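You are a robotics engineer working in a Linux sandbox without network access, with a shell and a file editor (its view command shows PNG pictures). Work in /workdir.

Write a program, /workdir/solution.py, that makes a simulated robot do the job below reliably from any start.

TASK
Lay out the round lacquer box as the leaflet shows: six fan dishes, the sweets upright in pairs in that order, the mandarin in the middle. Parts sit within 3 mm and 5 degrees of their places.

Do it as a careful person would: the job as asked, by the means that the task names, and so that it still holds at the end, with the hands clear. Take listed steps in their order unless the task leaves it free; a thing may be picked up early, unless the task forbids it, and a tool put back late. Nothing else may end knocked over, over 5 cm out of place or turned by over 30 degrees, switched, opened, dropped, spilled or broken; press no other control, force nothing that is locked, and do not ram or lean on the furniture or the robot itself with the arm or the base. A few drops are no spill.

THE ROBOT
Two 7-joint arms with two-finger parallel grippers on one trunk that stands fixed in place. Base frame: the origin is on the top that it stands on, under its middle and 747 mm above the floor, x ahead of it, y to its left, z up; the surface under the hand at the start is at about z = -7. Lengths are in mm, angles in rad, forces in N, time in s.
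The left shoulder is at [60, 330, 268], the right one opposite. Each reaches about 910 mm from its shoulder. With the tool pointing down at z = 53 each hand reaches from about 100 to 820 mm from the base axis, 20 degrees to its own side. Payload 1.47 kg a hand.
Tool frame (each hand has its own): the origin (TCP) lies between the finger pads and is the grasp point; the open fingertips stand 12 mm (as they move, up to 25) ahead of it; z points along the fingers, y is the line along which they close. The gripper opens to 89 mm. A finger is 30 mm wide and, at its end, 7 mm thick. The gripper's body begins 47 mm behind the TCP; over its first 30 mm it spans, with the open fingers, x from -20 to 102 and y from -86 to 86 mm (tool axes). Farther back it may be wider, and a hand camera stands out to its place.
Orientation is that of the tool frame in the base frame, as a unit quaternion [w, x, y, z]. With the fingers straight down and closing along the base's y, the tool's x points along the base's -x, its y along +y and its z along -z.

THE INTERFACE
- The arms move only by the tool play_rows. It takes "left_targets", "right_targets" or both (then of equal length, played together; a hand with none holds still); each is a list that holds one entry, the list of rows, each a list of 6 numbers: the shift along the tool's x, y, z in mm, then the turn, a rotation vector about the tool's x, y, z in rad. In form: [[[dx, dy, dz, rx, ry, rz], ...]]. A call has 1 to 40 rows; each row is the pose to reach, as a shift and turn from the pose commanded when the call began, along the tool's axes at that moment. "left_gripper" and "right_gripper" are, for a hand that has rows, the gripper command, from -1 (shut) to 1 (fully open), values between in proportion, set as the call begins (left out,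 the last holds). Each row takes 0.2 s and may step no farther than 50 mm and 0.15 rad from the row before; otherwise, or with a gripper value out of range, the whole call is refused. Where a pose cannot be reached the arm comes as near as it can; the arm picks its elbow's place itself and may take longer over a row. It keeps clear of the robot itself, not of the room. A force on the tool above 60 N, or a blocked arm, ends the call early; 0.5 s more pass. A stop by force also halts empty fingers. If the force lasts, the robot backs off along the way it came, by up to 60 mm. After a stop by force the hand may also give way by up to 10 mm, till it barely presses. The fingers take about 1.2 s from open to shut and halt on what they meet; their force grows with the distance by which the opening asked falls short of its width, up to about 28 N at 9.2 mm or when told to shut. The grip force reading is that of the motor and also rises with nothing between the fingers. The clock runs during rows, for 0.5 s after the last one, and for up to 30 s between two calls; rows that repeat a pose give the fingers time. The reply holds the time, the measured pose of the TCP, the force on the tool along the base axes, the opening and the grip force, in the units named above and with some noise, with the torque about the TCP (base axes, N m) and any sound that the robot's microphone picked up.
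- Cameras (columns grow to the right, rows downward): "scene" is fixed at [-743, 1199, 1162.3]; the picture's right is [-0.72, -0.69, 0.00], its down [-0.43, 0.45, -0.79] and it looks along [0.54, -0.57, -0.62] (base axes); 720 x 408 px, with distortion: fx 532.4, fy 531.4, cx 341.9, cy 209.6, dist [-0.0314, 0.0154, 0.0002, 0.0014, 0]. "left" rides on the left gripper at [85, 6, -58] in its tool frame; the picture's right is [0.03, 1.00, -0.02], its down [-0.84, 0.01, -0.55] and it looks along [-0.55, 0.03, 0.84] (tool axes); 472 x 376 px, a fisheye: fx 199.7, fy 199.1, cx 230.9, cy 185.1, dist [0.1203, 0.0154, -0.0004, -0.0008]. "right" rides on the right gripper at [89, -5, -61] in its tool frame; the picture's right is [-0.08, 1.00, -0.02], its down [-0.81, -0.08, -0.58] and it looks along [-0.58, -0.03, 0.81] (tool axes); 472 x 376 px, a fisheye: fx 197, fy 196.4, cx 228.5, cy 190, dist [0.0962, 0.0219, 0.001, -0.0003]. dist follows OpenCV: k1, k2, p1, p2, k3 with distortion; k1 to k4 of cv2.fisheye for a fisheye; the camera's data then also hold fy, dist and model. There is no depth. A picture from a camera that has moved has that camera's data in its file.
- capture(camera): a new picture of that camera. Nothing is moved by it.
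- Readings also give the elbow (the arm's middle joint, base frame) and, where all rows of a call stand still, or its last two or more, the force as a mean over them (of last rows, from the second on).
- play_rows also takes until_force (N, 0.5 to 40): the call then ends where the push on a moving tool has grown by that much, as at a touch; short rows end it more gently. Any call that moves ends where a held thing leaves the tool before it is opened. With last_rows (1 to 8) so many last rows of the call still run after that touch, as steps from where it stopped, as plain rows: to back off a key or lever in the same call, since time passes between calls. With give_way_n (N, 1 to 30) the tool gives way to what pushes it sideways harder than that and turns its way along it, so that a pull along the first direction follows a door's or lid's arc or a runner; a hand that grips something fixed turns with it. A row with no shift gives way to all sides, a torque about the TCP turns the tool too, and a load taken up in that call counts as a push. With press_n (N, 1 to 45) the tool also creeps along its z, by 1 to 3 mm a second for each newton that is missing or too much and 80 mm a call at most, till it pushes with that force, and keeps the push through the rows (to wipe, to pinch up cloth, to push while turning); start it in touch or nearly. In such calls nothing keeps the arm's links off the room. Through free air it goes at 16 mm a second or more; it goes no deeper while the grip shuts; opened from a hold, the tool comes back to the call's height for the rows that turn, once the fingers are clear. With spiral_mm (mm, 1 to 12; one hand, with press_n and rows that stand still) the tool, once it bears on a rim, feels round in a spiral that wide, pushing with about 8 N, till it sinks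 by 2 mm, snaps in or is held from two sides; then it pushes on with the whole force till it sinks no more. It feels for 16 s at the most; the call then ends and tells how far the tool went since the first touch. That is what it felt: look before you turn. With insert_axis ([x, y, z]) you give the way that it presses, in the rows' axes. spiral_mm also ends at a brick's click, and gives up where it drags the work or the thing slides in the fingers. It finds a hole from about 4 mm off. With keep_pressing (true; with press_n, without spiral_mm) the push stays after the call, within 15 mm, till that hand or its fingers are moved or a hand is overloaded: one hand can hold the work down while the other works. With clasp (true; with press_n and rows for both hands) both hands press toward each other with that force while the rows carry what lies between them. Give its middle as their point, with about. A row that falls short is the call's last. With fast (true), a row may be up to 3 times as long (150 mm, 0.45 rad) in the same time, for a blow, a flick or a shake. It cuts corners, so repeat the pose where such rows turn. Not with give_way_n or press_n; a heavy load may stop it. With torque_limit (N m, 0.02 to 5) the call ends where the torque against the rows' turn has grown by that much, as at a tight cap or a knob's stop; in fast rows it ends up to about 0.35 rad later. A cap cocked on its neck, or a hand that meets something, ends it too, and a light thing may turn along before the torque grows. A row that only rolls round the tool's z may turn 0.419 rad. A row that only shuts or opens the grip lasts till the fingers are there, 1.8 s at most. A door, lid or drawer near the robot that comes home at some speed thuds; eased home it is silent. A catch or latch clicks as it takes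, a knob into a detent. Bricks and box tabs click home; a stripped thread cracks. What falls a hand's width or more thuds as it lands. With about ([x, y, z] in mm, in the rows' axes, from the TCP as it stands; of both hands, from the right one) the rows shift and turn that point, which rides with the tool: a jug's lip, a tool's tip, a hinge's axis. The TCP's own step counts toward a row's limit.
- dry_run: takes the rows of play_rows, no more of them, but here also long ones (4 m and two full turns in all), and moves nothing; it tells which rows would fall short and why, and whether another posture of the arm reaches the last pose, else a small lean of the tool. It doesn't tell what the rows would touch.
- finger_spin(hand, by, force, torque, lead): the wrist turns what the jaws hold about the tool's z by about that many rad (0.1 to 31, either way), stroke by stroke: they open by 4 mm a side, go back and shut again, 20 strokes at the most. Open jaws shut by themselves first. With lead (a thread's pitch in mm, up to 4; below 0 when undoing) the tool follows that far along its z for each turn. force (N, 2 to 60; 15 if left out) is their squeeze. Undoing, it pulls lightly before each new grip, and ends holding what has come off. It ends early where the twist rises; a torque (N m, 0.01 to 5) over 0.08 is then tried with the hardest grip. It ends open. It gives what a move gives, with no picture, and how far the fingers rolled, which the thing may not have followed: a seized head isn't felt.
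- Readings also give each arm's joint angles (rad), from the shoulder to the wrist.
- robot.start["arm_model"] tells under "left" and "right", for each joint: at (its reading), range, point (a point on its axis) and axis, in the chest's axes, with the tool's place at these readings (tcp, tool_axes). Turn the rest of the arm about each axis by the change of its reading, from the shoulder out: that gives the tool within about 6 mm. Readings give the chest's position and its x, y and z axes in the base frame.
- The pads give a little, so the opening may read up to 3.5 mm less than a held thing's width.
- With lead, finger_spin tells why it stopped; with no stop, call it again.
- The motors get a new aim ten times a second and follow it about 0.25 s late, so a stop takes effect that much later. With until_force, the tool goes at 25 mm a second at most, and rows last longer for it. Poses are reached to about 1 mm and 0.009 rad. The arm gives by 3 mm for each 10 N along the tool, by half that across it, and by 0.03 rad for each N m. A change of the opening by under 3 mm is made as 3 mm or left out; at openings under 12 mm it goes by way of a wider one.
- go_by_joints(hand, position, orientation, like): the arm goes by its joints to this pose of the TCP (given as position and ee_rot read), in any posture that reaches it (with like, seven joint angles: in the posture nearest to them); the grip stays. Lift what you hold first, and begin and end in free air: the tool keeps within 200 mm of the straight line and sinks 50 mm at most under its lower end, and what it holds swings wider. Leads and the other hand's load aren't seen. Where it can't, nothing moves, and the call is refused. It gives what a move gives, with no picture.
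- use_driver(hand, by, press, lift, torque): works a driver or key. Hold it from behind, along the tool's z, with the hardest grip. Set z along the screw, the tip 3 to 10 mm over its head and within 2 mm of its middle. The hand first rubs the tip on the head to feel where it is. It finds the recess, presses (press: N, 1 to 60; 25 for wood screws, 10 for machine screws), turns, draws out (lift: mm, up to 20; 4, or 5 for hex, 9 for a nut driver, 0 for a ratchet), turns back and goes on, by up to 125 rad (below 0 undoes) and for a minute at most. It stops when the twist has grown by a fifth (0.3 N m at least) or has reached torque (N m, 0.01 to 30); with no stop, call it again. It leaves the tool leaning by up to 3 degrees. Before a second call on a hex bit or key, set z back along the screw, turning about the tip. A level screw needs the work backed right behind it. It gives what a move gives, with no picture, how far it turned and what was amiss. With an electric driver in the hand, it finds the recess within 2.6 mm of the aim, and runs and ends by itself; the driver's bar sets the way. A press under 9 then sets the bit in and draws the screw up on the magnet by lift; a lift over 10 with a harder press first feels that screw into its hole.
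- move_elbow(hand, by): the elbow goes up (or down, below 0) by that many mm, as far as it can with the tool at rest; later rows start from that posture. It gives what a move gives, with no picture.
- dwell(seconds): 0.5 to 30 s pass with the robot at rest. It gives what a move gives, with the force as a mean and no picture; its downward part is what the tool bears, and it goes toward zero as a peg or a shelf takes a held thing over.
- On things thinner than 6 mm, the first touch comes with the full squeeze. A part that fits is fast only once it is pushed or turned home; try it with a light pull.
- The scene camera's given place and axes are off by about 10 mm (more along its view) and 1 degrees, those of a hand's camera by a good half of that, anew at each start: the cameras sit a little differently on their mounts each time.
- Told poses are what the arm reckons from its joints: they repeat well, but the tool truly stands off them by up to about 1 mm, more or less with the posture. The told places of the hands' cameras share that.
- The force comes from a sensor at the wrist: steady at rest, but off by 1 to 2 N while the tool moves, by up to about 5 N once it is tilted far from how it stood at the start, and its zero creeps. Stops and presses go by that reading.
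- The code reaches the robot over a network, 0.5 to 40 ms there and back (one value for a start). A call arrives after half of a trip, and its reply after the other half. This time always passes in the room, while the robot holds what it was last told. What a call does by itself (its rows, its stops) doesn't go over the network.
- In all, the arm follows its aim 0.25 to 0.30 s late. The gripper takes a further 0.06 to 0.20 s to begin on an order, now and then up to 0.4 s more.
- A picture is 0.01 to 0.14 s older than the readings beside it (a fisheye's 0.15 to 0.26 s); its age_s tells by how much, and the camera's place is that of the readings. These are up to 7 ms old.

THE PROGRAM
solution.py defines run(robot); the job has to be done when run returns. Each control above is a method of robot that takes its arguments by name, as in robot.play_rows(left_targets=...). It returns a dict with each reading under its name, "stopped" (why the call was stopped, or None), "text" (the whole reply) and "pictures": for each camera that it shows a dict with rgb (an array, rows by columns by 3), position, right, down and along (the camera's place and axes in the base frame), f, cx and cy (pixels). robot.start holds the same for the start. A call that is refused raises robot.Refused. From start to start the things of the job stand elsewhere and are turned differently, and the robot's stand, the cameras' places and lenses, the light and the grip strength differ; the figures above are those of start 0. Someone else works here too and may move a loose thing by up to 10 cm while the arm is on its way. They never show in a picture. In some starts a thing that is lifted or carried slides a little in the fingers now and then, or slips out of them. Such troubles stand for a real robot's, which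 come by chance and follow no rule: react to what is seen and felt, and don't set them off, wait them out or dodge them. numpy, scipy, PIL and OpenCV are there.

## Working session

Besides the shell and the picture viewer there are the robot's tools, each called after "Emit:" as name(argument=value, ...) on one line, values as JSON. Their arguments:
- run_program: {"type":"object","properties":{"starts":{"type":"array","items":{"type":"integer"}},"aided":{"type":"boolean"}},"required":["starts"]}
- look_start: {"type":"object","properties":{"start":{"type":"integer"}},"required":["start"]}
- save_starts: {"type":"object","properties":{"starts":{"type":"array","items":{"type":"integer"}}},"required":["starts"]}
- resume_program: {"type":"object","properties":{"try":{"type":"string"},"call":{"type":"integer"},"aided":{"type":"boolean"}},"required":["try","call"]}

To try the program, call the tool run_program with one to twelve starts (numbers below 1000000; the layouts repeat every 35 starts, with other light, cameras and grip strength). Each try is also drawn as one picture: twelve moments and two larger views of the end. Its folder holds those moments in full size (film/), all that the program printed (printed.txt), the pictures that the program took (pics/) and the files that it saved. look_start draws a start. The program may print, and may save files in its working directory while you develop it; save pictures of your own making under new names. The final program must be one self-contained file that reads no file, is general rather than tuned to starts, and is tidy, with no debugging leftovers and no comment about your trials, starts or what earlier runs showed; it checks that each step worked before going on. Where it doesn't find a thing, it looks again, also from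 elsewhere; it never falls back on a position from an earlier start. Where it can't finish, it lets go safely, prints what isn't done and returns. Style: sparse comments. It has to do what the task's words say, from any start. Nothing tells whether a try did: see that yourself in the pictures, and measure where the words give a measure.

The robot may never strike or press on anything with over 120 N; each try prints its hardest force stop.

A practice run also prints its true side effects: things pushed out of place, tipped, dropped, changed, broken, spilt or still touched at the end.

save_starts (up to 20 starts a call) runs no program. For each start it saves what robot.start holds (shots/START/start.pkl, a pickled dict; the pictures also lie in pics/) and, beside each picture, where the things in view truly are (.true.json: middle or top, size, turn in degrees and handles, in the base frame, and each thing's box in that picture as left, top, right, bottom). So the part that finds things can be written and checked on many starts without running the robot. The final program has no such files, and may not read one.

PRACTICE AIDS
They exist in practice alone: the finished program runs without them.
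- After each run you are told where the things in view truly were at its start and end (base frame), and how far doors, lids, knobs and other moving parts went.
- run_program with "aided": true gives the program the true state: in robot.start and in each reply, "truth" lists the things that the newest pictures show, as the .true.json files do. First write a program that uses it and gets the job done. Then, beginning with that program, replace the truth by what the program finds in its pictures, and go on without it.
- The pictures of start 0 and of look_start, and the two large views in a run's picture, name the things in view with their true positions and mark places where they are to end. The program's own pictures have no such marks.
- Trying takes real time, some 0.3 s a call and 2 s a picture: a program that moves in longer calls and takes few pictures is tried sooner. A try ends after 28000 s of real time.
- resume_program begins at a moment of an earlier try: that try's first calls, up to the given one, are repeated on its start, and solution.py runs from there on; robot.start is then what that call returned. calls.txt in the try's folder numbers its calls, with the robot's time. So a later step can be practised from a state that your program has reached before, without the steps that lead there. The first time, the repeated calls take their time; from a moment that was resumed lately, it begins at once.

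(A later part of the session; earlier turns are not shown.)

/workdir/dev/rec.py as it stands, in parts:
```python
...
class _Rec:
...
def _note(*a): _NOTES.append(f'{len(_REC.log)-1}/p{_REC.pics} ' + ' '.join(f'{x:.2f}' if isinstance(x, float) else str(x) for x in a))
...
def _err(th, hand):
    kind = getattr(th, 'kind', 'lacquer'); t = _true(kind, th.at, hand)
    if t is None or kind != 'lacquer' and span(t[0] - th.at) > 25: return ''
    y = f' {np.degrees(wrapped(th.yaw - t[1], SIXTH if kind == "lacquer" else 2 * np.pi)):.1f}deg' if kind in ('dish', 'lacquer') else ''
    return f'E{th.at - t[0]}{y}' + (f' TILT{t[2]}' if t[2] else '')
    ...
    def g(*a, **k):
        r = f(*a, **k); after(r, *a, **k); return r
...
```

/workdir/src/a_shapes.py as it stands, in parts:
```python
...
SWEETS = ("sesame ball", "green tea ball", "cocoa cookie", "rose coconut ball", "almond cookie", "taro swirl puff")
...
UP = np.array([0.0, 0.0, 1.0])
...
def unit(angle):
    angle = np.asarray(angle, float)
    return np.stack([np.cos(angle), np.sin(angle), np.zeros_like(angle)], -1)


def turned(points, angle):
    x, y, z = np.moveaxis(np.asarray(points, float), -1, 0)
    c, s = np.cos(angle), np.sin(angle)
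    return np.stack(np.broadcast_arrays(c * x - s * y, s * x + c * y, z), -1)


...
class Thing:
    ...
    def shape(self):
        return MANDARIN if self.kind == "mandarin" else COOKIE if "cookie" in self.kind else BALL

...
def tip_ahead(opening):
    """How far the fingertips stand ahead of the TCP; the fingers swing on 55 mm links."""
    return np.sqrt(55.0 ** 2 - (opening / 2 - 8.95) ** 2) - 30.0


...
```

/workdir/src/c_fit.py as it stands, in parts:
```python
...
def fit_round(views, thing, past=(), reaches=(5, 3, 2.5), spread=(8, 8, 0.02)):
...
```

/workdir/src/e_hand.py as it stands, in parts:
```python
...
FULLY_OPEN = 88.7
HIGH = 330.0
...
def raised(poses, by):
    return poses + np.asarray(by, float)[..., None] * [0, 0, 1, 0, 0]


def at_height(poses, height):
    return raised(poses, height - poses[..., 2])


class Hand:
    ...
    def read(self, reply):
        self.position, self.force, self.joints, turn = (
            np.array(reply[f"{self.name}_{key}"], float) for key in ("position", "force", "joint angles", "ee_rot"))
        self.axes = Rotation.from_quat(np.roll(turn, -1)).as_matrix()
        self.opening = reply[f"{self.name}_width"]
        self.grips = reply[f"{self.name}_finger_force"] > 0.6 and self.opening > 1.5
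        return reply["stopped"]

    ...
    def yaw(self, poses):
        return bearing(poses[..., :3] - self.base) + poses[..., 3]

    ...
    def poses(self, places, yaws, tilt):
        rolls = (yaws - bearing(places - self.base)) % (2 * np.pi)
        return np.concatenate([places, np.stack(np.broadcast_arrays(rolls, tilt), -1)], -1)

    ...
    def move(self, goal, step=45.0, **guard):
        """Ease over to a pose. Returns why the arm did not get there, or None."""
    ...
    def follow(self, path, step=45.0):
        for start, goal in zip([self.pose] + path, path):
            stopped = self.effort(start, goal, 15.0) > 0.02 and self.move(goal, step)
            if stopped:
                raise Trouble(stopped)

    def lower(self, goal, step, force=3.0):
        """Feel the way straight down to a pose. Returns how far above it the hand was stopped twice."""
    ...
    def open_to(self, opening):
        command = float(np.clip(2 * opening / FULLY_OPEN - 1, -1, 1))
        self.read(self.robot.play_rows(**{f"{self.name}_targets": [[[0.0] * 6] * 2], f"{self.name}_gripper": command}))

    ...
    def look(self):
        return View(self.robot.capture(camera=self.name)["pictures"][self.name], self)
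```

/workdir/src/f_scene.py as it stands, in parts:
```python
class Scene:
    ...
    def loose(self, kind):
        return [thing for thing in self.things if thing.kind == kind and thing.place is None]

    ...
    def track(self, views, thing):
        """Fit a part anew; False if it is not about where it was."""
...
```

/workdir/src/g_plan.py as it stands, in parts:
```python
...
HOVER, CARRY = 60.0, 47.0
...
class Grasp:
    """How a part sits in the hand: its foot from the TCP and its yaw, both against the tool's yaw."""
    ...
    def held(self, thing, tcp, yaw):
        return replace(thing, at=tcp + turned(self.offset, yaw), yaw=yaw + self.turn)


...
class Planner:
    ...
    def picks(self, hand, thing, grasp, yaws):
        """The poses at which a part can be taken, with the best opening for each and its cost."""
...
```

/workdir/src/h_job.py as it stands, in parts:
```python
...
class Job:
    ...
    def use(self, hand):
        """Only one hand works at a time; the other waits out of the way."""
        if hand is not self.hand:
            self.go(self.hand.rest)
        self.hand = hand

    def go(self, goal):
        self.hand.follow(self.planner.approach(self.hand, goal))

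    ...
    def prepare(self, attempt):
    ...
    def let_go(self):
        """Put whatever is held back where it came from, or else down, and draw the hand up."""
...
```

View /workdir/tmp/b.png

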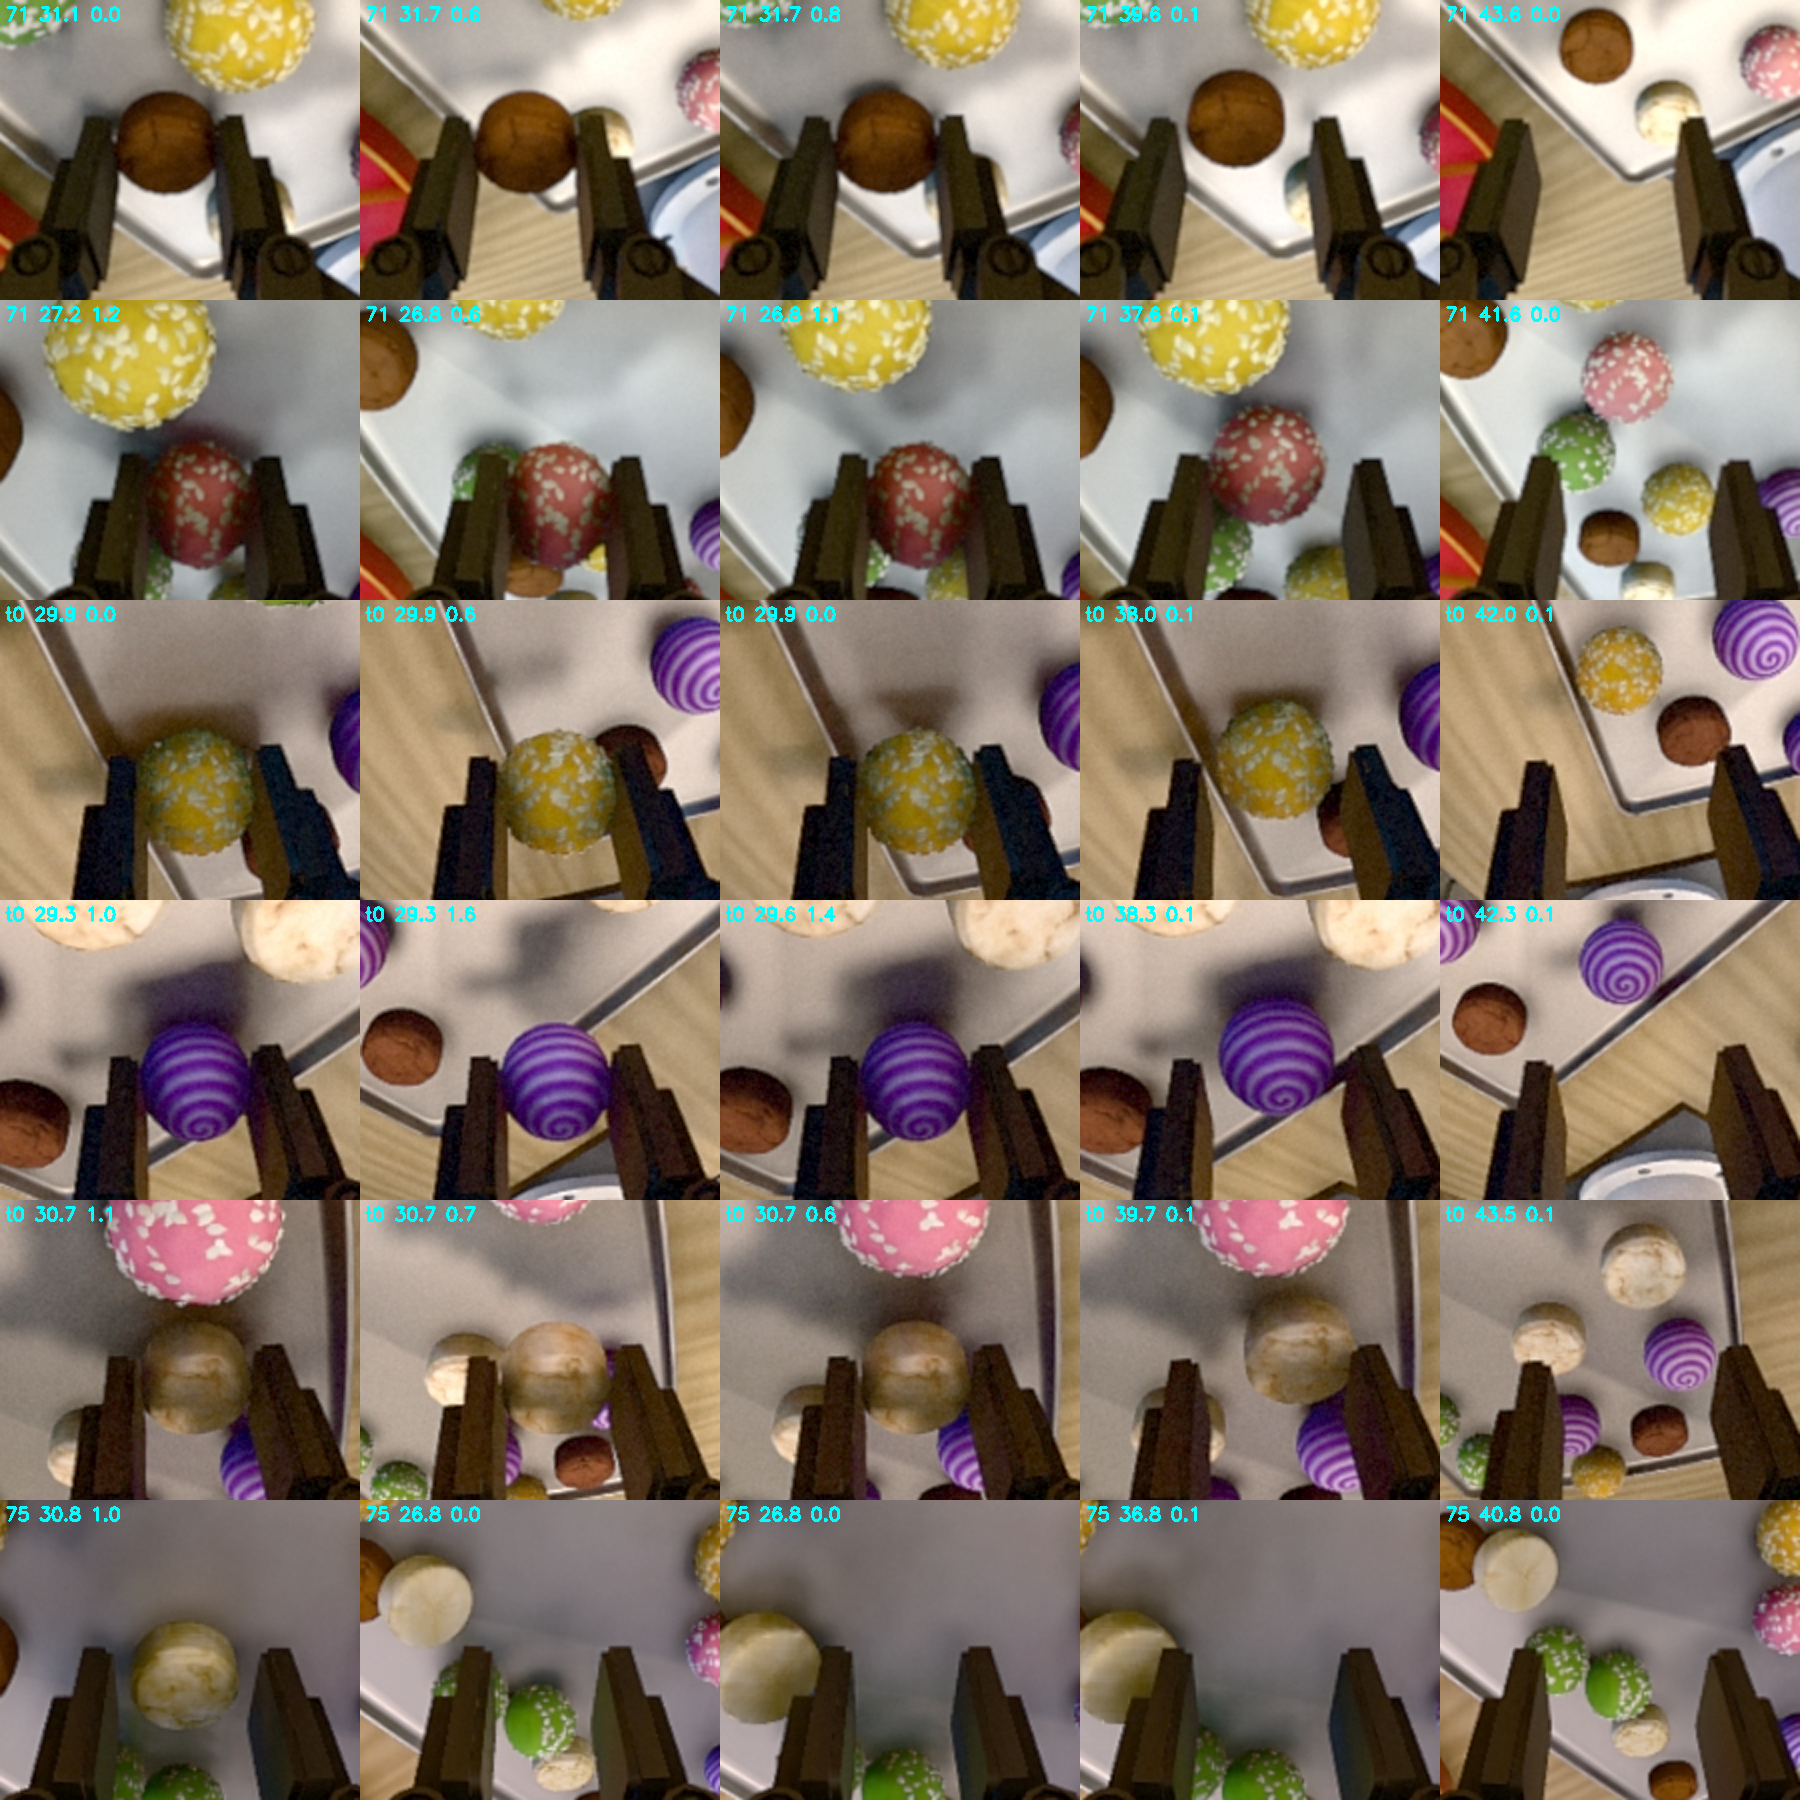

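```bash
cd /workdir && cat > tmp/e5.py <<'E'
def _lay(s):
    for h in s.hands: h.follow([at_height(h.pose,HIGH),h.rest])
    s.prepare(0); S=s.scene; sc=S.box.scale; _note('X scale',round(sc,3))
    def ff(h): r=_REC.log[-1][2]; return f"{r[h.name+'_finger_force']}{'!' if r['stopped'] else ''}"
    def grip(h,o):
        h.read(s.robot.play_rows(**{f"{h.name}_targets": [[[0.0] * 6] * 5], f"{h.name}_gripper": float(2*o/FULLY_OPEN-1)}))
    for kind in SWEETS:
      for t,q in zip(S.loose(kind),(3,2)):
        z=18.3*sc-8.7-0.6
        best=None; w=t.shape.width*sc; g=Grasp(0.0,np.array([0,0,-tip_ahead(w-q)-z]),0.0,w,w-6,w+1,0)
        for h in s.hands:
            P,O,C=s.planner.picks(h,t,g,np.radians(np.arange(0,360,15))); C=C+0.1*abs(P[:,3]-np.pi); k=C.argmin(); c=C[k]+1.5*(h is not s.hand)
            if best is None or c<best[0]: best=c,h,P[k]
        if best[0]>4: _note('X',kind,'skipped'); continue
        _,h,P=best
        try:
            s.use(h); s.go(raised(P,HOVER)); s.open_to(w+10); H=h.pose; S.track([h.look()],t); yaw=h.yaw(P); out=f'X {kind[:5]} q{q}:'
            for d in (-0.3,2.0):
                P=g.poses(h,t.at,yaw); a=t.at.copy()
                h.move(P,5.0); grip(h,w-q); out+=f' |h{h.position[2]-h.table-P[2]:.1f} {w-h.opening:.1f}/{ff(h)}'; p0=h.position.copy()
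                h.move(raised(P,30),30.0); out+=f' {w-h.opening:.1f}/{ff(h)}'
                v=h.look(); held=g.held(t,v.tool,yaw); f,sh=fit_round([v],held); out+=f' {sh:.2f}'
                h.move(raised(P,d),4.0); p1=h.position.copy(); out+=f' d{p1[2]-p0[2]:.1f}/{h.force[2]}'; grip(h,w+1.5); h.follow([H],10.0); s.open_to(w+10); ok=S.track([h.look()],t)
                out+=f' {turned(t.at-a-(p1-p0),-yaw)[:2] if ok else "LOST"}'
            a=t.at.copy(); side=unit(yaw+np.pi/2)
            if 'cookie' in kind:
                s.open_to(12); P=h.poses(t.at+(16.5*sc+tip_ahead(12))*UP,yaw,0.0); h.follow([raised(P,6)],15.0); out+=f' top{h.lower(raised(P,-2),0.8,1.5)-2:.1f}'
                p0=h.position.copy(); h.move(h.pose+np.r_[3*side,0,0],0.8,press_n=2.0); out+=f' F{h.force} hand{turned(h.position-p0,-yaw)}'
            else:
                P=h.poses(t.at+(18.3*sc+0.3+tip_ahead(w+10))*UP,yaw,0.0); h.follow([P],10.0); h.move(P+np.r_[10.5*side,0,0],1.5); out+=f' F{h.force} pad{h.opening/2-(h.position-a)@side:.1f}'
            h.follow([raised(h.pose,15),H],10.0); s.open_to(w+10); ok=S.track([h.look()],t); _note(out,'moved',turned(t.at-a,-yaw)[:2] if ok else 'LOST',_err(t,h))
        except Trouble as e: _note('X',kind,e); h.open_to(w+8); s.let_go()
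Job.lay_out=_lay
_score=lambda:''
Job.wrong=lambda *a:[]
E
./mk tmp/e5.py
```

```text
1720 solution.py
```

Emit:
run_program(starts=[75,71,0,12], aided=true)

```text
start 75: the program ran to its end; ended at 84 s after 48 calls; force stops 0; side effects: none; picture: runs/021_start75/film.png
truly, at the start (base frame, mm): round lacquer box middle [328.0, -308.0, -1.0], turned -94.0 degrees; fan dish middle [164.0, -119.0, 1.0], turned 17.0 degrees; fan dish middle [169.0, 42.0, 1.0], turned -105.0 degrees; fan dish middle [355.0, -118.0, 1.0], turned -93.0 degrees; fan dish middle [278.0, 12.0, 1.0], turned -94.0 degrees; fan dish middle [446.0, -69.0, 1.0], turned 66.0 degrees; fan dish middle [597.0, 0.0, 1.0], turned 157.0 degrees; sesame ball middle [251.0, -637.0, 7.0], turned -56.0 degrees; sesame ball middle [360.0, -571.0, 7.0], turned -100.0 degrees; green tea ball middle [190.0, -565.0, 7.0], turned -169.0 degrees; green tea ball middle [273.0, -526.0, 7.0], turned 12.0 degrees; cocoa cookie middle [335.0, -538.0, 2.0], turned 179.0 degrees; cocoa cookie middle [156.0, -497.0, 2.0], turned 130.0 degrees; rose coconut ball middle [327.0, -657.0, 7.0], turned 18.0 degrees; rose coconut ball middle [219.0, -614.0, 7.0], turned 105.0 degrees; almond cookie middle [286.0, -576.0, 2.0], turned 43.0 degrees
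truly, at the end (base frame, mm): round lacquer box middle [285.0, -261.0, -1.0], turned -94.0 degrees; fan dish middle [164.0, -119.0, 1.0], turned 17.0 degrees; fan dish middle [169.0, 42.0, 1.0], turned -105.0 degrees; fan dish middle [355.0, -118.0, 1.0], turned -93.0 degrees; fan dish middle [278.0, 12.0, 1.0], turned -94.0 degrees; fan dish middle [446.0, -69.0, 1.0], turned 66.0 degrees; fan dish middle [597.0, 0.0, 1.0], turned 157.0 degrees; sesame ball middle [251.0, -637.0, 7.0], turned -56.0 degrees; sesame ball middle [360.0, -571.0, 7.0], turned -100.0 degrees; green tea ball middle [190.0, -565.0, 7.0], turned -169.0 degrees; green tea ball middle [273.0, -526.0, 7.0], turned 12.0 degrees; cocoa cookie middle [335.0, -538.0, 2.0], turned 179.0 degrees; cocoa cookie middle [156.0, -497.0, 2.0], turned 130.0 degrees; rose coconut ball middle [327.0, -657.0, 7.0], turned 18.0 degrees; rose coconut ball middle [219.0, -614.0, 7.0], turned 105.0 degrees; almond cookie middle [286.0, -576.0, 2.0], turned 43.0 degrees
Giving up: the box was not felt where it was seen

calls 49 pics 14 real 61 s, robot 58 s

start 71: the program ran to its end; ended at 597 s after 338 calls; force stops 0; side effects: none; picture: runs/021_start71/film.png
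truly, at the start (base frame, mm): round lacquer box middle [287.0, -109.0, 7.0], turned -91.0 degrees; fan dish middle [140.0, 151.0, 8.0], turned 140.0 degrees; fan dish middle [202.0, 342.0, 8.0], turned -119.0 degrees; fan dish middle [321.0, 169.0, 8.0], turned -80.0 degrees; fan dish middle [327.0, 291.0, 8.0], turned -179.0 degrees; fan dish middle [427.0, 169.0, 8.0], turned -81.0 degrees; fan dish middle [575.0, 186.0, 8.0], turned 92.0 degrees; sesame ball middle [250.0, -357.0, 15.0], turned 77.0 degrees; sesame ball middle [366.0, -380.0, 15.0], turned 112.0 degrees; green tea ball middle [148.0, -422.0, 15.0], turned -80.0 degrees; green tea ball middle [298.0, -328.0, 15.0], turned 157.0 degrees; cocoa cookie middle [365.0, -321.0, 10.0], turned -64.0 degrees; cocoa cookie middle [231.0, -310.0, 10.0], turned -56.0 degrees; rose coconut ball middle [316.0, -369.0, 15.0], turned -43.0 degrees; rose coconut ball middle [171.0, -363.0, 15.0], turned 175.0 degrees; almond cookie middle [182.0, -305.0, 10.0], turned -169.0 degrees
truly, at the end (base frame, mm): round lacquer box middle [287.0, -109.0, 7.0], turned -91.0 degrees; fan dish middle [140.0, 151.0, 8.0], turned 140.0 degrees; fan dish middle [202.0, 342.0, 8.0], turned -119.0 degrees; fan dish middle [321.0, 169.0, 8.0], turned -80.0 degrees; fan dish middle [327.0, 291.0, 8.0], turned -179.0 degrees; fan dish middle [427.0, 169.0, 8.0], turned -81.0 degrees; fan dish middle [575.0, 186.0, 8.0], turned 92.0 degrees; sesame ball middle [248.0, -361.0, 15.0], turned 73.0 degrees; sesame ball middle [364.0, -385.0, 15.0], turned 115.0 degrees; green tea ball middle [148.0, -423.0, 15.0], turned -80.0 degrees; green tea ball middle [296.0, -329.0, 15.0], turned 160.0 degrees; cocoa cookie middle [368.0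, -323.0, 10.0], turned -65.0 degrees; cocoa cookie middle [230.0, -314.0, 10.0], turned -61.0 degrees; rose coconut ball middle [314.0, -373.0, 15.0], turned -47.0 degrees; rose coconut ball middle [170.0, -363.0, 15.0], turned 175.0 degrees; almond cookie middle [182.0, -306.0, 10.0], turned -170.0 degrees

calls 339 pics 76 real 464 s, robot 453 s

start 0: the program ran to its end; ended at 678 s after 410 calls; force stops 0; side effects: none; picture: runs/021_start0/film.png
truly, at the start (base frame, mm): round lacquer box middle [345.0, 169.0, 4.0], turned -86.0 degrees; fan dish middle [201.0, 371.0, 5.0], turned 47.0 degrees; fan dish middle [167.0, 509.0, 5.0], turned -104.0 degrees; fan dish middle [321.0, 399.0, 5.0], turned -73.0 degrees; fan dish middle [307.0, 550.0, 5.0], turned -100.0 degrees; fan dish middle [436.0, 427.0, 5.0], turned -96.0 degrees; fan dish middle [550.0, 570.0, 5.0], turned -18.0 degrees; sesame ball middle [300.0, -17.0, 12.0], turned -140.0 degrees; green tea ball middle [146.0, -31.0, 12.0], turned 80.0 degrees; green tea ball middle [192.0, -21.0, 12.0], turned -65.0 degrees; cocoa cookie middle [132.0, -139.0, 7.0], turned -103.0 degrees; cocoa cookie middle [251.0, -41.0, 7.0], turned 94.0 degrees; rose coconut ball middle [293.0, -165.0, 12.0], turned 4.0 degrees; rose coconut ball middle [325.0, -93.0, 12.0], turned -21.0 degrees; almond cookie middle [244.0, -151.0, 7.0], turned -132.0 degrees; almond cookie middle [220.0, -108.0, 7.0], turned -129.0 degrees
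truly, at the end (base frame, mm): round lacquer box middle [345.0, 169.0, 4.0], turned -86.0 degrees; fan dish middle [201.0, 371.0, 5.0], turned 47.0 degrees; fan dish middle [167.0, 509.0, 5.0], turned -104.0 degrees; fan dish middle [321.0, 399.0, 5.0], turned -73.0 degrees; fan dish middle [307.0, 550.0, 5.0], turned -100.0 degrees; fan dish middle [436.0, 427.0, 5.0], turned -96.0 degrees; fan dish middle [550.0, 570.0, 5.0], turned -18.0 degrees; sesame ball middle [303.0, -18.0, 12.0], turned -138.0 degrees; sesame ball middle [113.0, -95.0, 12.0], turned 156.0 degrees; green tea ball middle [150.0, -30.0, 12.0], turned 90.0 degrees; green tea ball middle [196.0, -21.0, 12.0], turned -64.0 degrees; cocoa cookie middle [135.0, -138.0, 7.0], turned -103.0 degrees; cocoa cookie middle [254.0, -41.0, 7.0], turned 94.0 degrees; rose coconut ball middle [299.0, -168.0, 12.0], turned 5.0 degrees; rose coconut ball middle [329.0, -97.0, 12.0], turned -23.0 degrees; almond cookie middle [249.0, -147.0, 7.0], turned -132.0 degrees

calls 411 pics 94 real 543 s, robot 533 s

start 12: the program ran to its end; ended at 704 s after 412 calls; force stops 0; side effects: none; picture: runs/021_start12/film.png
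truly, at the start (base frame, mm): round lacquer box middle [351.0, -133.0, 7.0], turned -77.0 degrees; fan dish middle [150.0, -61.0, 9.0], turned 49.0 degrees; fan dish middle [157.0, 128.0, 9.0], turned 118.0 degrees; fan dish middle [295.0, 63.0, 9.0], turned 47.0 degrees; fan dish middle [425.0, 265.0, 9.0], turned 101.0 degrees; fan dish middle [413.0, 130.0, 9.0], turned -93.0 degrees; fan dish middle [536.0, 209.0, 9.0], turned -118.0 degrees; sesame ball middle [296.0, -462.0, 15.0], turned -54.0 degrees; sesame ball middle [228.0, -483.0, 15.0], turned -91.0 degrees; green tea ball middle [368.0, -473.0, 15.0], turned -25.0 degrees; green tea ball middle [450.0, -338.0, 15.0], turned -130.0 degrees; cocoa cookie middle [299.0, -405.0, 10.0], turned -29.0 degrees; cocoa cookie middle [453.0, -421.0, 10.0], turned -60.0 degrees; rose coconut ball middle [292.0, -361.0, 15.0], turned -128.0 degrees; rose coconut ball middle [356.0, -398.0, 15.0], turned -83.0 degrees; almond cookie middle [391.0, -339.0, 10.0], turned -58.0 degrees
truly, at the end (base frame, mm): round lacquer box middle [351.0, -133.0, 7.0], turned -77.0 degrees; fan dish middle [150.0, -61.0, 9.0], turned 49.0 degrees; fan dish middle [157.0, 128.0, 9.0], turned 118.0 degrees; fan dish middle [295.0, 63.0, 9.0], turned 47.0 degrees; fan dish middle [425.0, 265.0, 9.0], turned 101.0 degrees; fan dish middle [413.0, 130.0, 9.0], turned -93.0 degrees; fan dish middle [536.0, 209.0, 9.0], turned -118.0 degrees; sesame ball middle [294.0, -463.0, 15.0], turned -53.0 degrees; sesame ball middle [228.0, -485.0, 15.0], turned -91.0 degrees; green tea ball middle [369.0, -474.0, 15.0], turned -24.0 degrees; green tea ball middle [450.0, -340.0, 15.0], turned -136.0 degrees; cocoa cookie middle [300.0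, -405.0, 10.0], turned -30.0 degrees; cocoa cookie middle [455.0, -424.0, 10.0], turned -60.0 degrees; rose coconut ball middle [289.0, -364.0, 15.0], turned -127.0 degrees; rose coconut ball middle [356.0, -401.0, 15.0], turned -84.0 degrees; almond cookie middle [393.0, -339.0, 10.0], turned -58.0 degrees

calls 413 pics 94 real 553 s, robot 542 s
```

```bash
cd /workdir && for s in 75 71 0 12; do W=260 ./nt 021_start$s | grep -E " X |STOP" | sed 's/ X / /' | cut -d' ' -f2-; done
```

```text
scale 1.06
sesam q3: |h0.4 3.1/1.0 3.1/0.5 1.00 d-0.1/0.4 [-0.6 0.2] |h0.1 2.7/0.5 2.7/0.2 1.00 d1.7/0.1 [-0.4 -0.2] F[-0.1 -0.1 0.2] pad10.2 moved [0.4 4.1] E[0.4 -0.4 0.8]
sesam q2: |h0.4 1.5/0.3! 1.5/0.1 1.00 d-0.5/0.3 [-0.2 0.7] |h0.5 2.4/0.8 2.4/0.4 1.00 d1.7/-0.1 [-0.1 1.5] F[-0.1 -0.2 0.] pad11.0 moved [-0.4 3.8] E[1.5 0. 0.8]
STOP stop11 the held thing left the tool; the commanded pose is now the measured one [-0.2 -0.3 0.7]
green q3: |h0.3 3.1/0.5 3.1/0.7 1.00 d-0.2/0.7 [0.1 -0.8] |h-0.1 2.7/0.4 2.7/0.4 1.00 d2.0/0.0 [-0.3 -0.8] F[0.1 0. 0.4] pad10.9 moved [-0. 1.9] E[1.6 0.8 0.8]
green tea ball skipped
cocoa q3: |h-1.5 2.9/0.5 2.9/0.7 1.00 d0.3/-0.4 [-0.3 0.7] |h-0.2 2.9/0.2! 2.9/0.7 1.00 d1.9/-0.4 [-0.9 -0.3] top-0.6 F[0.3 -0.5 -0.1] hand[-0.1 3.1 -2.8] moved [-1.7 2.] E[1.2 -0.8 0.9]
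cocoa q2: |h0.3 3.6/0.8 3.6/1.0 1.00 d0.0/0.2 [-0.1 -0.5] |h0.0 1.6/0.1! 1.2/0.5 1.00 d2.3/0.2 [1. -0.2] top-1.0 F[-0.2 0. 3.1] hand[-0.3 3.3 -1.] moved [-2.2 1.8] E[0.8 0.2 0.8]
rose q3: |h-0.5 3.1/0.5 3.1/0.3 0.79 d0.4/0.2 [0.3 -0.7] |h0.0 2.7/0.5 2.7/0.8 0.74 d1.8/0.1 [-0.1 -0.1] F[-0.1 -0.2 0.2] pad10.7 moved [-0.5 2.6] E[1.3 0.3 0.8]
rose coconut ball skipped
almon q3: |h-0.2 3.6/1.2 3.6/0.5 0.94 d-0.3/0.9 [-0. 0.2] |h0.2 3.6/0.5 3.6/0.6 0.97 d2.0/0.0 [0.1 1.1] top-0.4 F[-0.2 0. 1.] hand[-0.2 3.7 -1.7] moved [-0.6 0.3] 
almond cookie skipped
taro q3: |h-0.3 2.7/0.5! 2.7/0.4 1.00 d0.0/0.3 [0.1 -0.5] |h0.2 3.8/1.1 3.8/1.2 1.00 d1.7/-0.1 [-0.4 0.1] F[-0.2 -0.1 0.2] pad10.5 moved [-0.1 2.5] 
taro q2: |h-0.2 1.8/0.6 1.8/0.2 1.00 d-0.1/0.3 [-0.4 -0.1] |h0.1 1.5/0.6 1.5/1.0 1.00 d1.9/0.1 [0.2 -0.1] F[-0.3 -0.2 0.3] pad11.5 moved [-0.3 2.5] 
scale 1.06
sesam q3: |h-0.4 2.6/1.0 2.6/0.5 0.97 d0.0/0.8 [-0.5 -0.3] |h-0.5 -3.2/1.2! 3.2/0.7 1.00 d2.7/-0.1 [0.6 -0.3] F[0. 0.3 0.1] pad10.2 moved [-0.2 3.2] E[1.2 2. 0.8]
sesam q2: |h-0.3 2.0/0.1 2.0/0.1 1.00 d0.2/0.0 [0.1 -0.5] |h0.4 2.0/0.6 2.0/0.0 1.00 d1.7/-0.1 [-0.1 -0.5] F[-0.1 0.4 -0.1] pad10.3 moved [-0.1 3.] E[-0.4 1. 0.8]
STOP stop4 the held thing left the tool; the commanded pose is now the measured one [-0.2 0.4 0.]
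green q3: |h-0.1 2.6/0.8 2.6/0.3 0.86 d0.0/0.0 [-0.2 -0.7] |h0.4 0.6/5.0! 1.5/1.1! 0.57 d4.0/6.1 [-0.2 -0.] F[-0.2 0.5 -0.1] pad10.2 moved [0.3 3.4] E[0.2 1. 0.8]
green q2: |h-0.3 2.3/0.6 2.3/0.7 1.00 d0.1/-0.1 [-0.2 0.6] |h-0.0 2.0/0.4 2.0/0.7 0.92 d2.2/-0.1 [-0.2 -0.3] F[-0.2 0.3 -0.2] pad10.3 moved [-0.7 2.8] E[0.9 1.7 0.8]
cocoa q3: |h0.1 2.7/0.8 2.7/0.3 1.00 d-0.3/0.1 [0.1 0.6] |h0.9 2.7/0.2 2.7/0.3 1.00 d0.7/-0.2 [0.1 0.4] top-0.8 F[0. 0.4 0.9] hand[0.2 2.5 -0.9] moved [-0.7 0.8] E[-0.1 0.6 0.8]
cocoa q2: |h-0.8 1.5/0.2 1.5/0.6 1.00 d0.1/0.0 [0.3 0.] |h0.1 1.5/0.2! 1.5/0.6 1.00 d1.9/-0.3 [0.4 0.3] top-0.5 F[-0.8 0.1 3.1] hand[0.2 2.8 -1.6] moved [-1.3 0.9] E[1.4 1.6 0.8]
rose q3: |h-0.4 2.6/0.2! 2.6/0.6 1.00 d-0.2/0.8 [-0.3 0.7] |h0.6 2.3/1.1 2.3/0.4 1.00 d0.6/-0.3 [-0.1 1.] F[-0.2 0.5 -0.2] pad10.8 moved [-0. 3.9] E[0.8 0.1 0.8]
rose q2: |h-0.8 1.2/0.4! 1.5/0.5 1.00 d0.2/-0.2 [-0.3 1.1] |h-0.0 2.3/0.9 2.3/0.4 1.00 d1.7/-0.4 [-0. 0.3] F[-0.2 0.5 -0.1] pad10.5 moved [1.5 4.1] E[1.5 0.3 0.8]
almon q3: |h0.3 2.7/0.5 3.3/0.4 0.83 d-0.4/0.1 [-0. 0.] |h-0.0 2.7/0.6 2.7/0.8 0.87 d2.1/-0.5 [-2.1 0.8] top-0.7 F[-0.2 0.7 1.] hand[-0.3 2.7 -1.1] moved [-2.1 1.1] E[-0. 1.1 0.8]
almon q2: |h-0.2 1.5/0.9 1.5/0.7 1.00 d-0.6/0.3 [3.1 -0.5] |h-0.5 1.5/0.2 1.5/0.5 0.69 d2.9/-0.3 [-5.3 2.1] top-0.8 F[-0.1 0.5 0.8] hand[0.3 2.4 -1.7] moved [-0.3 1.6] 
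taro q3: |h-0.1 3.2/1.2 3.2/0.6 1.00 d-0.3/0.4 [-0.3 0.] |h0.3 2.6/0.8 2.6/0.8 1.00 d1.2/-0.4 [1. -0.4] F[-0.3 0.3 -0.3] pad10.3 moved [-0.2 3.] 
taro q2: |h0.2 1.5/0.6 1.5/0.4 1.00 d0.0/-0.5 [-0.8 0.5] |h-0.0 1.5/0.6! 2.0/0.5 1.00 d1.6/-0.3 [-0. 0.3] F[-0.3 0.3 -0.1] pad11.0 moved [-0.1 2.3] 
scale 1.01
sesam q3: |h0.0 -6.5/0.0! 2.8/0.4 1.00 d0.1/-0.2 [0.2 -0.7] |h0.2 2.8/1.3 2.8/0.4 1.00 d1.4/-0.4 [0.5 -0.6] F[0.2 0.1 0.2] pad9.8 moved [-0.4 2.] E[0.5 0.1 0.5]
sesam q2: |h-0.0 1.5/0.2 1.5/0.3 1.00 d-0.3/-0.4 [0.7 -0.5] |h-0.0 1.5/0.8 1.5/0.4 1.00 d2.1/-0.3 [-0.2 -0.9] F[0.4 0.2 0.1] pad9.4 moved [-0.1 2.9] E[0.1 -0.3 0.5]
green q3: |h0.2 2.8/1.5 2.8/1.1 1.00 d-0.2/-0.4 [-0.3 -1.1] |h-0.2 2.8/0.7 2.8/0.5 1.00 d2.0/-0.5 [-0.5 -0.3] F[0.4 0. 0.1] pad9.8 moved [0.1 2.4] E[-1.3 -0.2 0.5]
green q2: |h0.7 -5.2/1.4! 1.5/0.1 0.94 d-0.7/-0.3 [-0.3 -1.1] |h0.6 2.1/0.9 2.1/0.6 1.00 d1.7/-0.4 [-0.3 0.6] F[0.3 -0.1 0.4] pad9.1 moved [0.6 2.5] E[1.6 -0.8 0.5]
STOP stop11 the held thing left the tool; the commanded pose is now the measured one [0.5 -0.1 0.5]
cocoa q3: |h0.4 3.2/0.8 3.2/0.9 1.00 d-0.3/0.5 [0.2 -0.3] |h-0.1 2.9/0.5 2.9/0.4 1.00 d2.0/-0.2 [-0.1 -0.] top-0.6 F[0.2 -0.1 0.6] hand[0.4 2.5 -1.5] moved [-0.4 1.] E[0. -0.6 0.5]
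cocoa q2: |h-0.4 0.6/1.1! 1.6/0.8 1.00 d-0.3/-0.2 [0. 0.7] |h-0.6 2.2/0.0! 2.2/0.2 0.55 d1.9/0.0 [-0. -0.4] top-0.6 F[0. -0.1 1.3] hand[0.7 2.7 -2.] moved [-1.3 1.4] E[0.5 -1.3 0.5]
rose q3: |h-0.7 2.8/1.1 2.8/0.2 1.00 d0.2/-0.4 [0.3 -0.] |h-0.6 2.8/0.9 2.8/1.3 1.00 d2.2/-0.4 [0.2 -0.1] F[0.2 -0.2 -0.2] pad10.0 moved [-0.2 3.3] E[-0.9 -0.8 0.5]
rose q2: |h0.3 1.5/0.8 1.5/0.7 0.94 d0.0/-0.2 [0.6 0.3] |h-0.0 1.8/1.0! 1.8/0.3 1.00 d2.0/-0.4 [-0.2 0.1] F[0.3 0. 0.2] pad9.2 moved [0.1 4.] E[-0.2 -1. 0.5]
STOP stop11 the held thing left the tool; the commanded pose is now the measured one [0.3 0.1 0.6]
almon q3: |h-0.1 2.9/1.2 2.9/0.1 0.80 d-0.5/0.6 [0.1 -0.1] |h0.1 2.9/0.1! 2.9/0.5 0.77 d1.8/-0.4 [-0.5 -1.6] top-0.7 F[0.2 -0.2 1.] hand[-0.6 3.3 -1.5] moved [-0.4 -0.1] E[-0.4 -1.7 0.5]
almon q2: |h-0.6 1.6/0.4 1.6/0.7 1.00 d0.0/-0.8 [1. 0.5] |h-0.1 1.6/0.9 1.6/0.7 1.00 d2.2/-0.2 [-0.2 -0.8] top-1.0 F[0.2 -0.1 1.8] hand[-0.1 3.6 -1.5] moved [-0.3 0.7] 
taro q3: |h0.0 2.8/0.7 2.8/0.6 1.00 d-0.2/1.3 [-0. -0.6] |h-0.2 2.8/1.3 2.8/0.8 1.00 d2.3/-0.2 [0. 0.5] F[0.2 -0.3 0.1] pad10.0 moved [0.3 2.4] 
taro q2: |h-0.1 1.8/0.2! 1.8/1.2 0.85 d0.5/-0.3 [0.2 0.5] |h-0.1 1.8/0.3 1.8/0.5 0.79 d2.1/-0.2 [0. -0.5] F[0. -0.5 0.4] pad9.7 moved [0.1 2.2] 
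```

```bash
cd /workdir && W=120 ./nt 017_start75 85 470 | grep -E "PLAN|box|MISS|PRINT|STOP" | cut -c1-110 | head -50; echo; W=120 ./nt 017_start51 85 900 | grep -E "box False|MISS dish|STOP" | cut -c1-110 | head -30
```

```text
107/p30 PLAN dish right 1.08 [444.1 -68.8 34.3 0.6 0.] (5,) [259.7 -342. 41.8 2.1 0.] [0. 1. -34.3] 14.00
116/p31 STOP the arm fell short [-0.2 0.1 -0.2]
116/p31 PRINT Trying again: the arm fell short
125/p31 PLAN dish left 1.18 [170.1 36.9 36.8 5.7 0.2] (5,) [258.2 -338.9 44.4 3.3 0.2] [-3.5 1. -36.8] 14.00
136/p33 box True 0.85 E[0.5 0.9 0.4] 0.2deg
145/p34 box True 0.87 E[0.5 0.8 0.1] 0.1deg
145/p34 MISS dish (5,) 0.50
149/p34 PLAN dish right 0.36 [163.6 -118.8 34.3 2.3 0.] (3,) [333.6 -230.8 41.4 2.7 0.] [0. -1. -34.3] 14.00
158/p36 box True 0.91 E[-0.5 -0.5 -0.1] -0.1deg
167/p37 box True 0.95 E[-0. -0. -0.2] -0.3deg
167/p37 MISS dish (3,) 0.20
168/p37 PLAN dish right 0.37 [356.6 -118.8 34.3 0.9 0.] (2,) [397. -274.8 41.2 1.9 0.] [0. -1. -34.3] 14.00
177/p39 box True 0.90 E[-0.4 0.7 -0.7] -0.2deg
186/p40 box True 0.94 E[-0.7 1. -0.8] -0.1deg
186/p40 MISS dish (2,) 0.30
187/p40 PLAN dish right 0.43 [443.7 -68.7 34.3 0.6 0.] (4,) [265. -264.1 40.6 0.7 0.] [0. 1. -34.3] 14.00
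196/p42 box True 0.80 E[1. 0.5 -0.5] -0.4deg
235/p42 PRINT Trying again: the dish does not go into its cell
241/p42 PLAN dish right 0.40 [443.7 -69.1 34.3 0.5 0.] (4,) [266.9 -264.2 41. 0.7 0.] [0. 1. -34.3] 14.00
250/p44 box False 0.25 E[-4. -2.5 -0.5] -0.4deg
250/p44 PRINT Trying again: the box is not where it was
262/p46 box False 0.23 E[-4. -2.5 -0.5] -0.4deg
262/p46 box True 0.90 E[0.4 1. -0.8] 0.6deg
263/p46 PLAN dish right 0.44 [279.6 11.5 34.3 0.5 0.] (1,) [398.3 -346.1 40.7 1. 0.] [0. -1. -34.3] 14.00
272/p48 box True 0.89 E[0.1 1.9 -0.7] 0.7deg
310/p48 PRINT Trying again: the dish does not go into its cell
316/p48 PLAN dish right 0.40 [279.1 11.1 34.3 0.5 0.] (1,) [398.1 -345.1 40.7 1. 0.] [0. -1. -34.3] 14.00
325/p50 box False 0.21 E[-1.9 -3.1 -0.7] 0.7deg
325/p50 PRINT Trying again: the box is not where it was
337/p52 box True 0.90 E[0.3 0.2 -0.9] 0.5deg
338/p52 PLAN dish right 0.48 [443.5 -69.1 34.3 3.7 0.] (4,) [272.4 -257.5 40.5 3.8 0.] [0. -1. -34.3] 14.00
347/p54 box True 0.77 E[0.2 -0.4 -0.1] 0.4deg
356/p55 box True 0.87 E[0.3 -0.8 -0.5] 0.4deg
356/p55 MISS dish (4,) 0.20
357/p55 PLAN dish right 0.44 [279. 10.8 34.3 3.6 0.] (1,) [400.1 -343.2 41. 4.2 0.] [0. 1. -34.3] 14.00
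366/p57 box True 0.88 E[-0.3 0.3 -1.1] 0.5deg
375/p58 box True 0.88 E[-0.3 -0.1 -1.1] 0.5deg
375/p58 MISS dish (1,) 0.50
376/p58 PLAN dish right 0.65 [595.4 -1.5 34.3 2.2 0.] (0,) [331.1 -376.5 40.4 3.3 0.] [0. 1. -34.3] 14.00
389/p60 box True 0.89 E[0.3 0.7 -0.8] 0.6deg
398/p61 box True 0.89 E[-0.1 0.4 -1.] 0.6deg
398/p61 MISS dish (0,) 0.60
399/p61 PLAN sesame ball right 1.86 [247. -632.9 35.6 3.4 0.] (0, 1) [342.1 -378.4 41.3 3.4 0.] [-7. 0. -31.4]
410/p63 box True 0.90 E[-0.1 0.9 -1.1] 0.5deg
428/p66 box True 0.86 E[-0.1 0.6 -1.2] 0.7deg
428/p66 MISS sesam (0, 1) 0.40
429/p66 PLAN sesame ball right 3.18 [360.9 -578.6 35.6 2.1 0.] (0, -1) [320.6 -377.1 41.1 3.1 0.] [7. 0. -31.4
437/p68 box True 0.84 E[-0.4 0.8 -1.2] 0.9deg
455/p71 box True 0.88 E[0.4 0.7 -1.2] 0.7deg
455/p71 MISS sesam (0, -1) 0.50

122/p33 MISS dish (2,) 0.30
205/p41 MISS dish (3,) 1.50
224/p44 MISS dish (1,) 0.40
244/p47 MISS dish (0,) 0.60
310/p51 box False 0.27 E[-1.5 -3. -0.] -1.0deg
443/p59 box False 0.26 E[2.5 7.6 -0.1] 0.2deg
456/p61 box False 0.24 E[2.5 7.6 -0.1] 0.2deg
525/p65 box False 0.22 E[3. -5.5 -1.] -0.2deg
580/p73 MISS dish (4,) 0.30
601/p76 MISS dish (5,) 0.60
```

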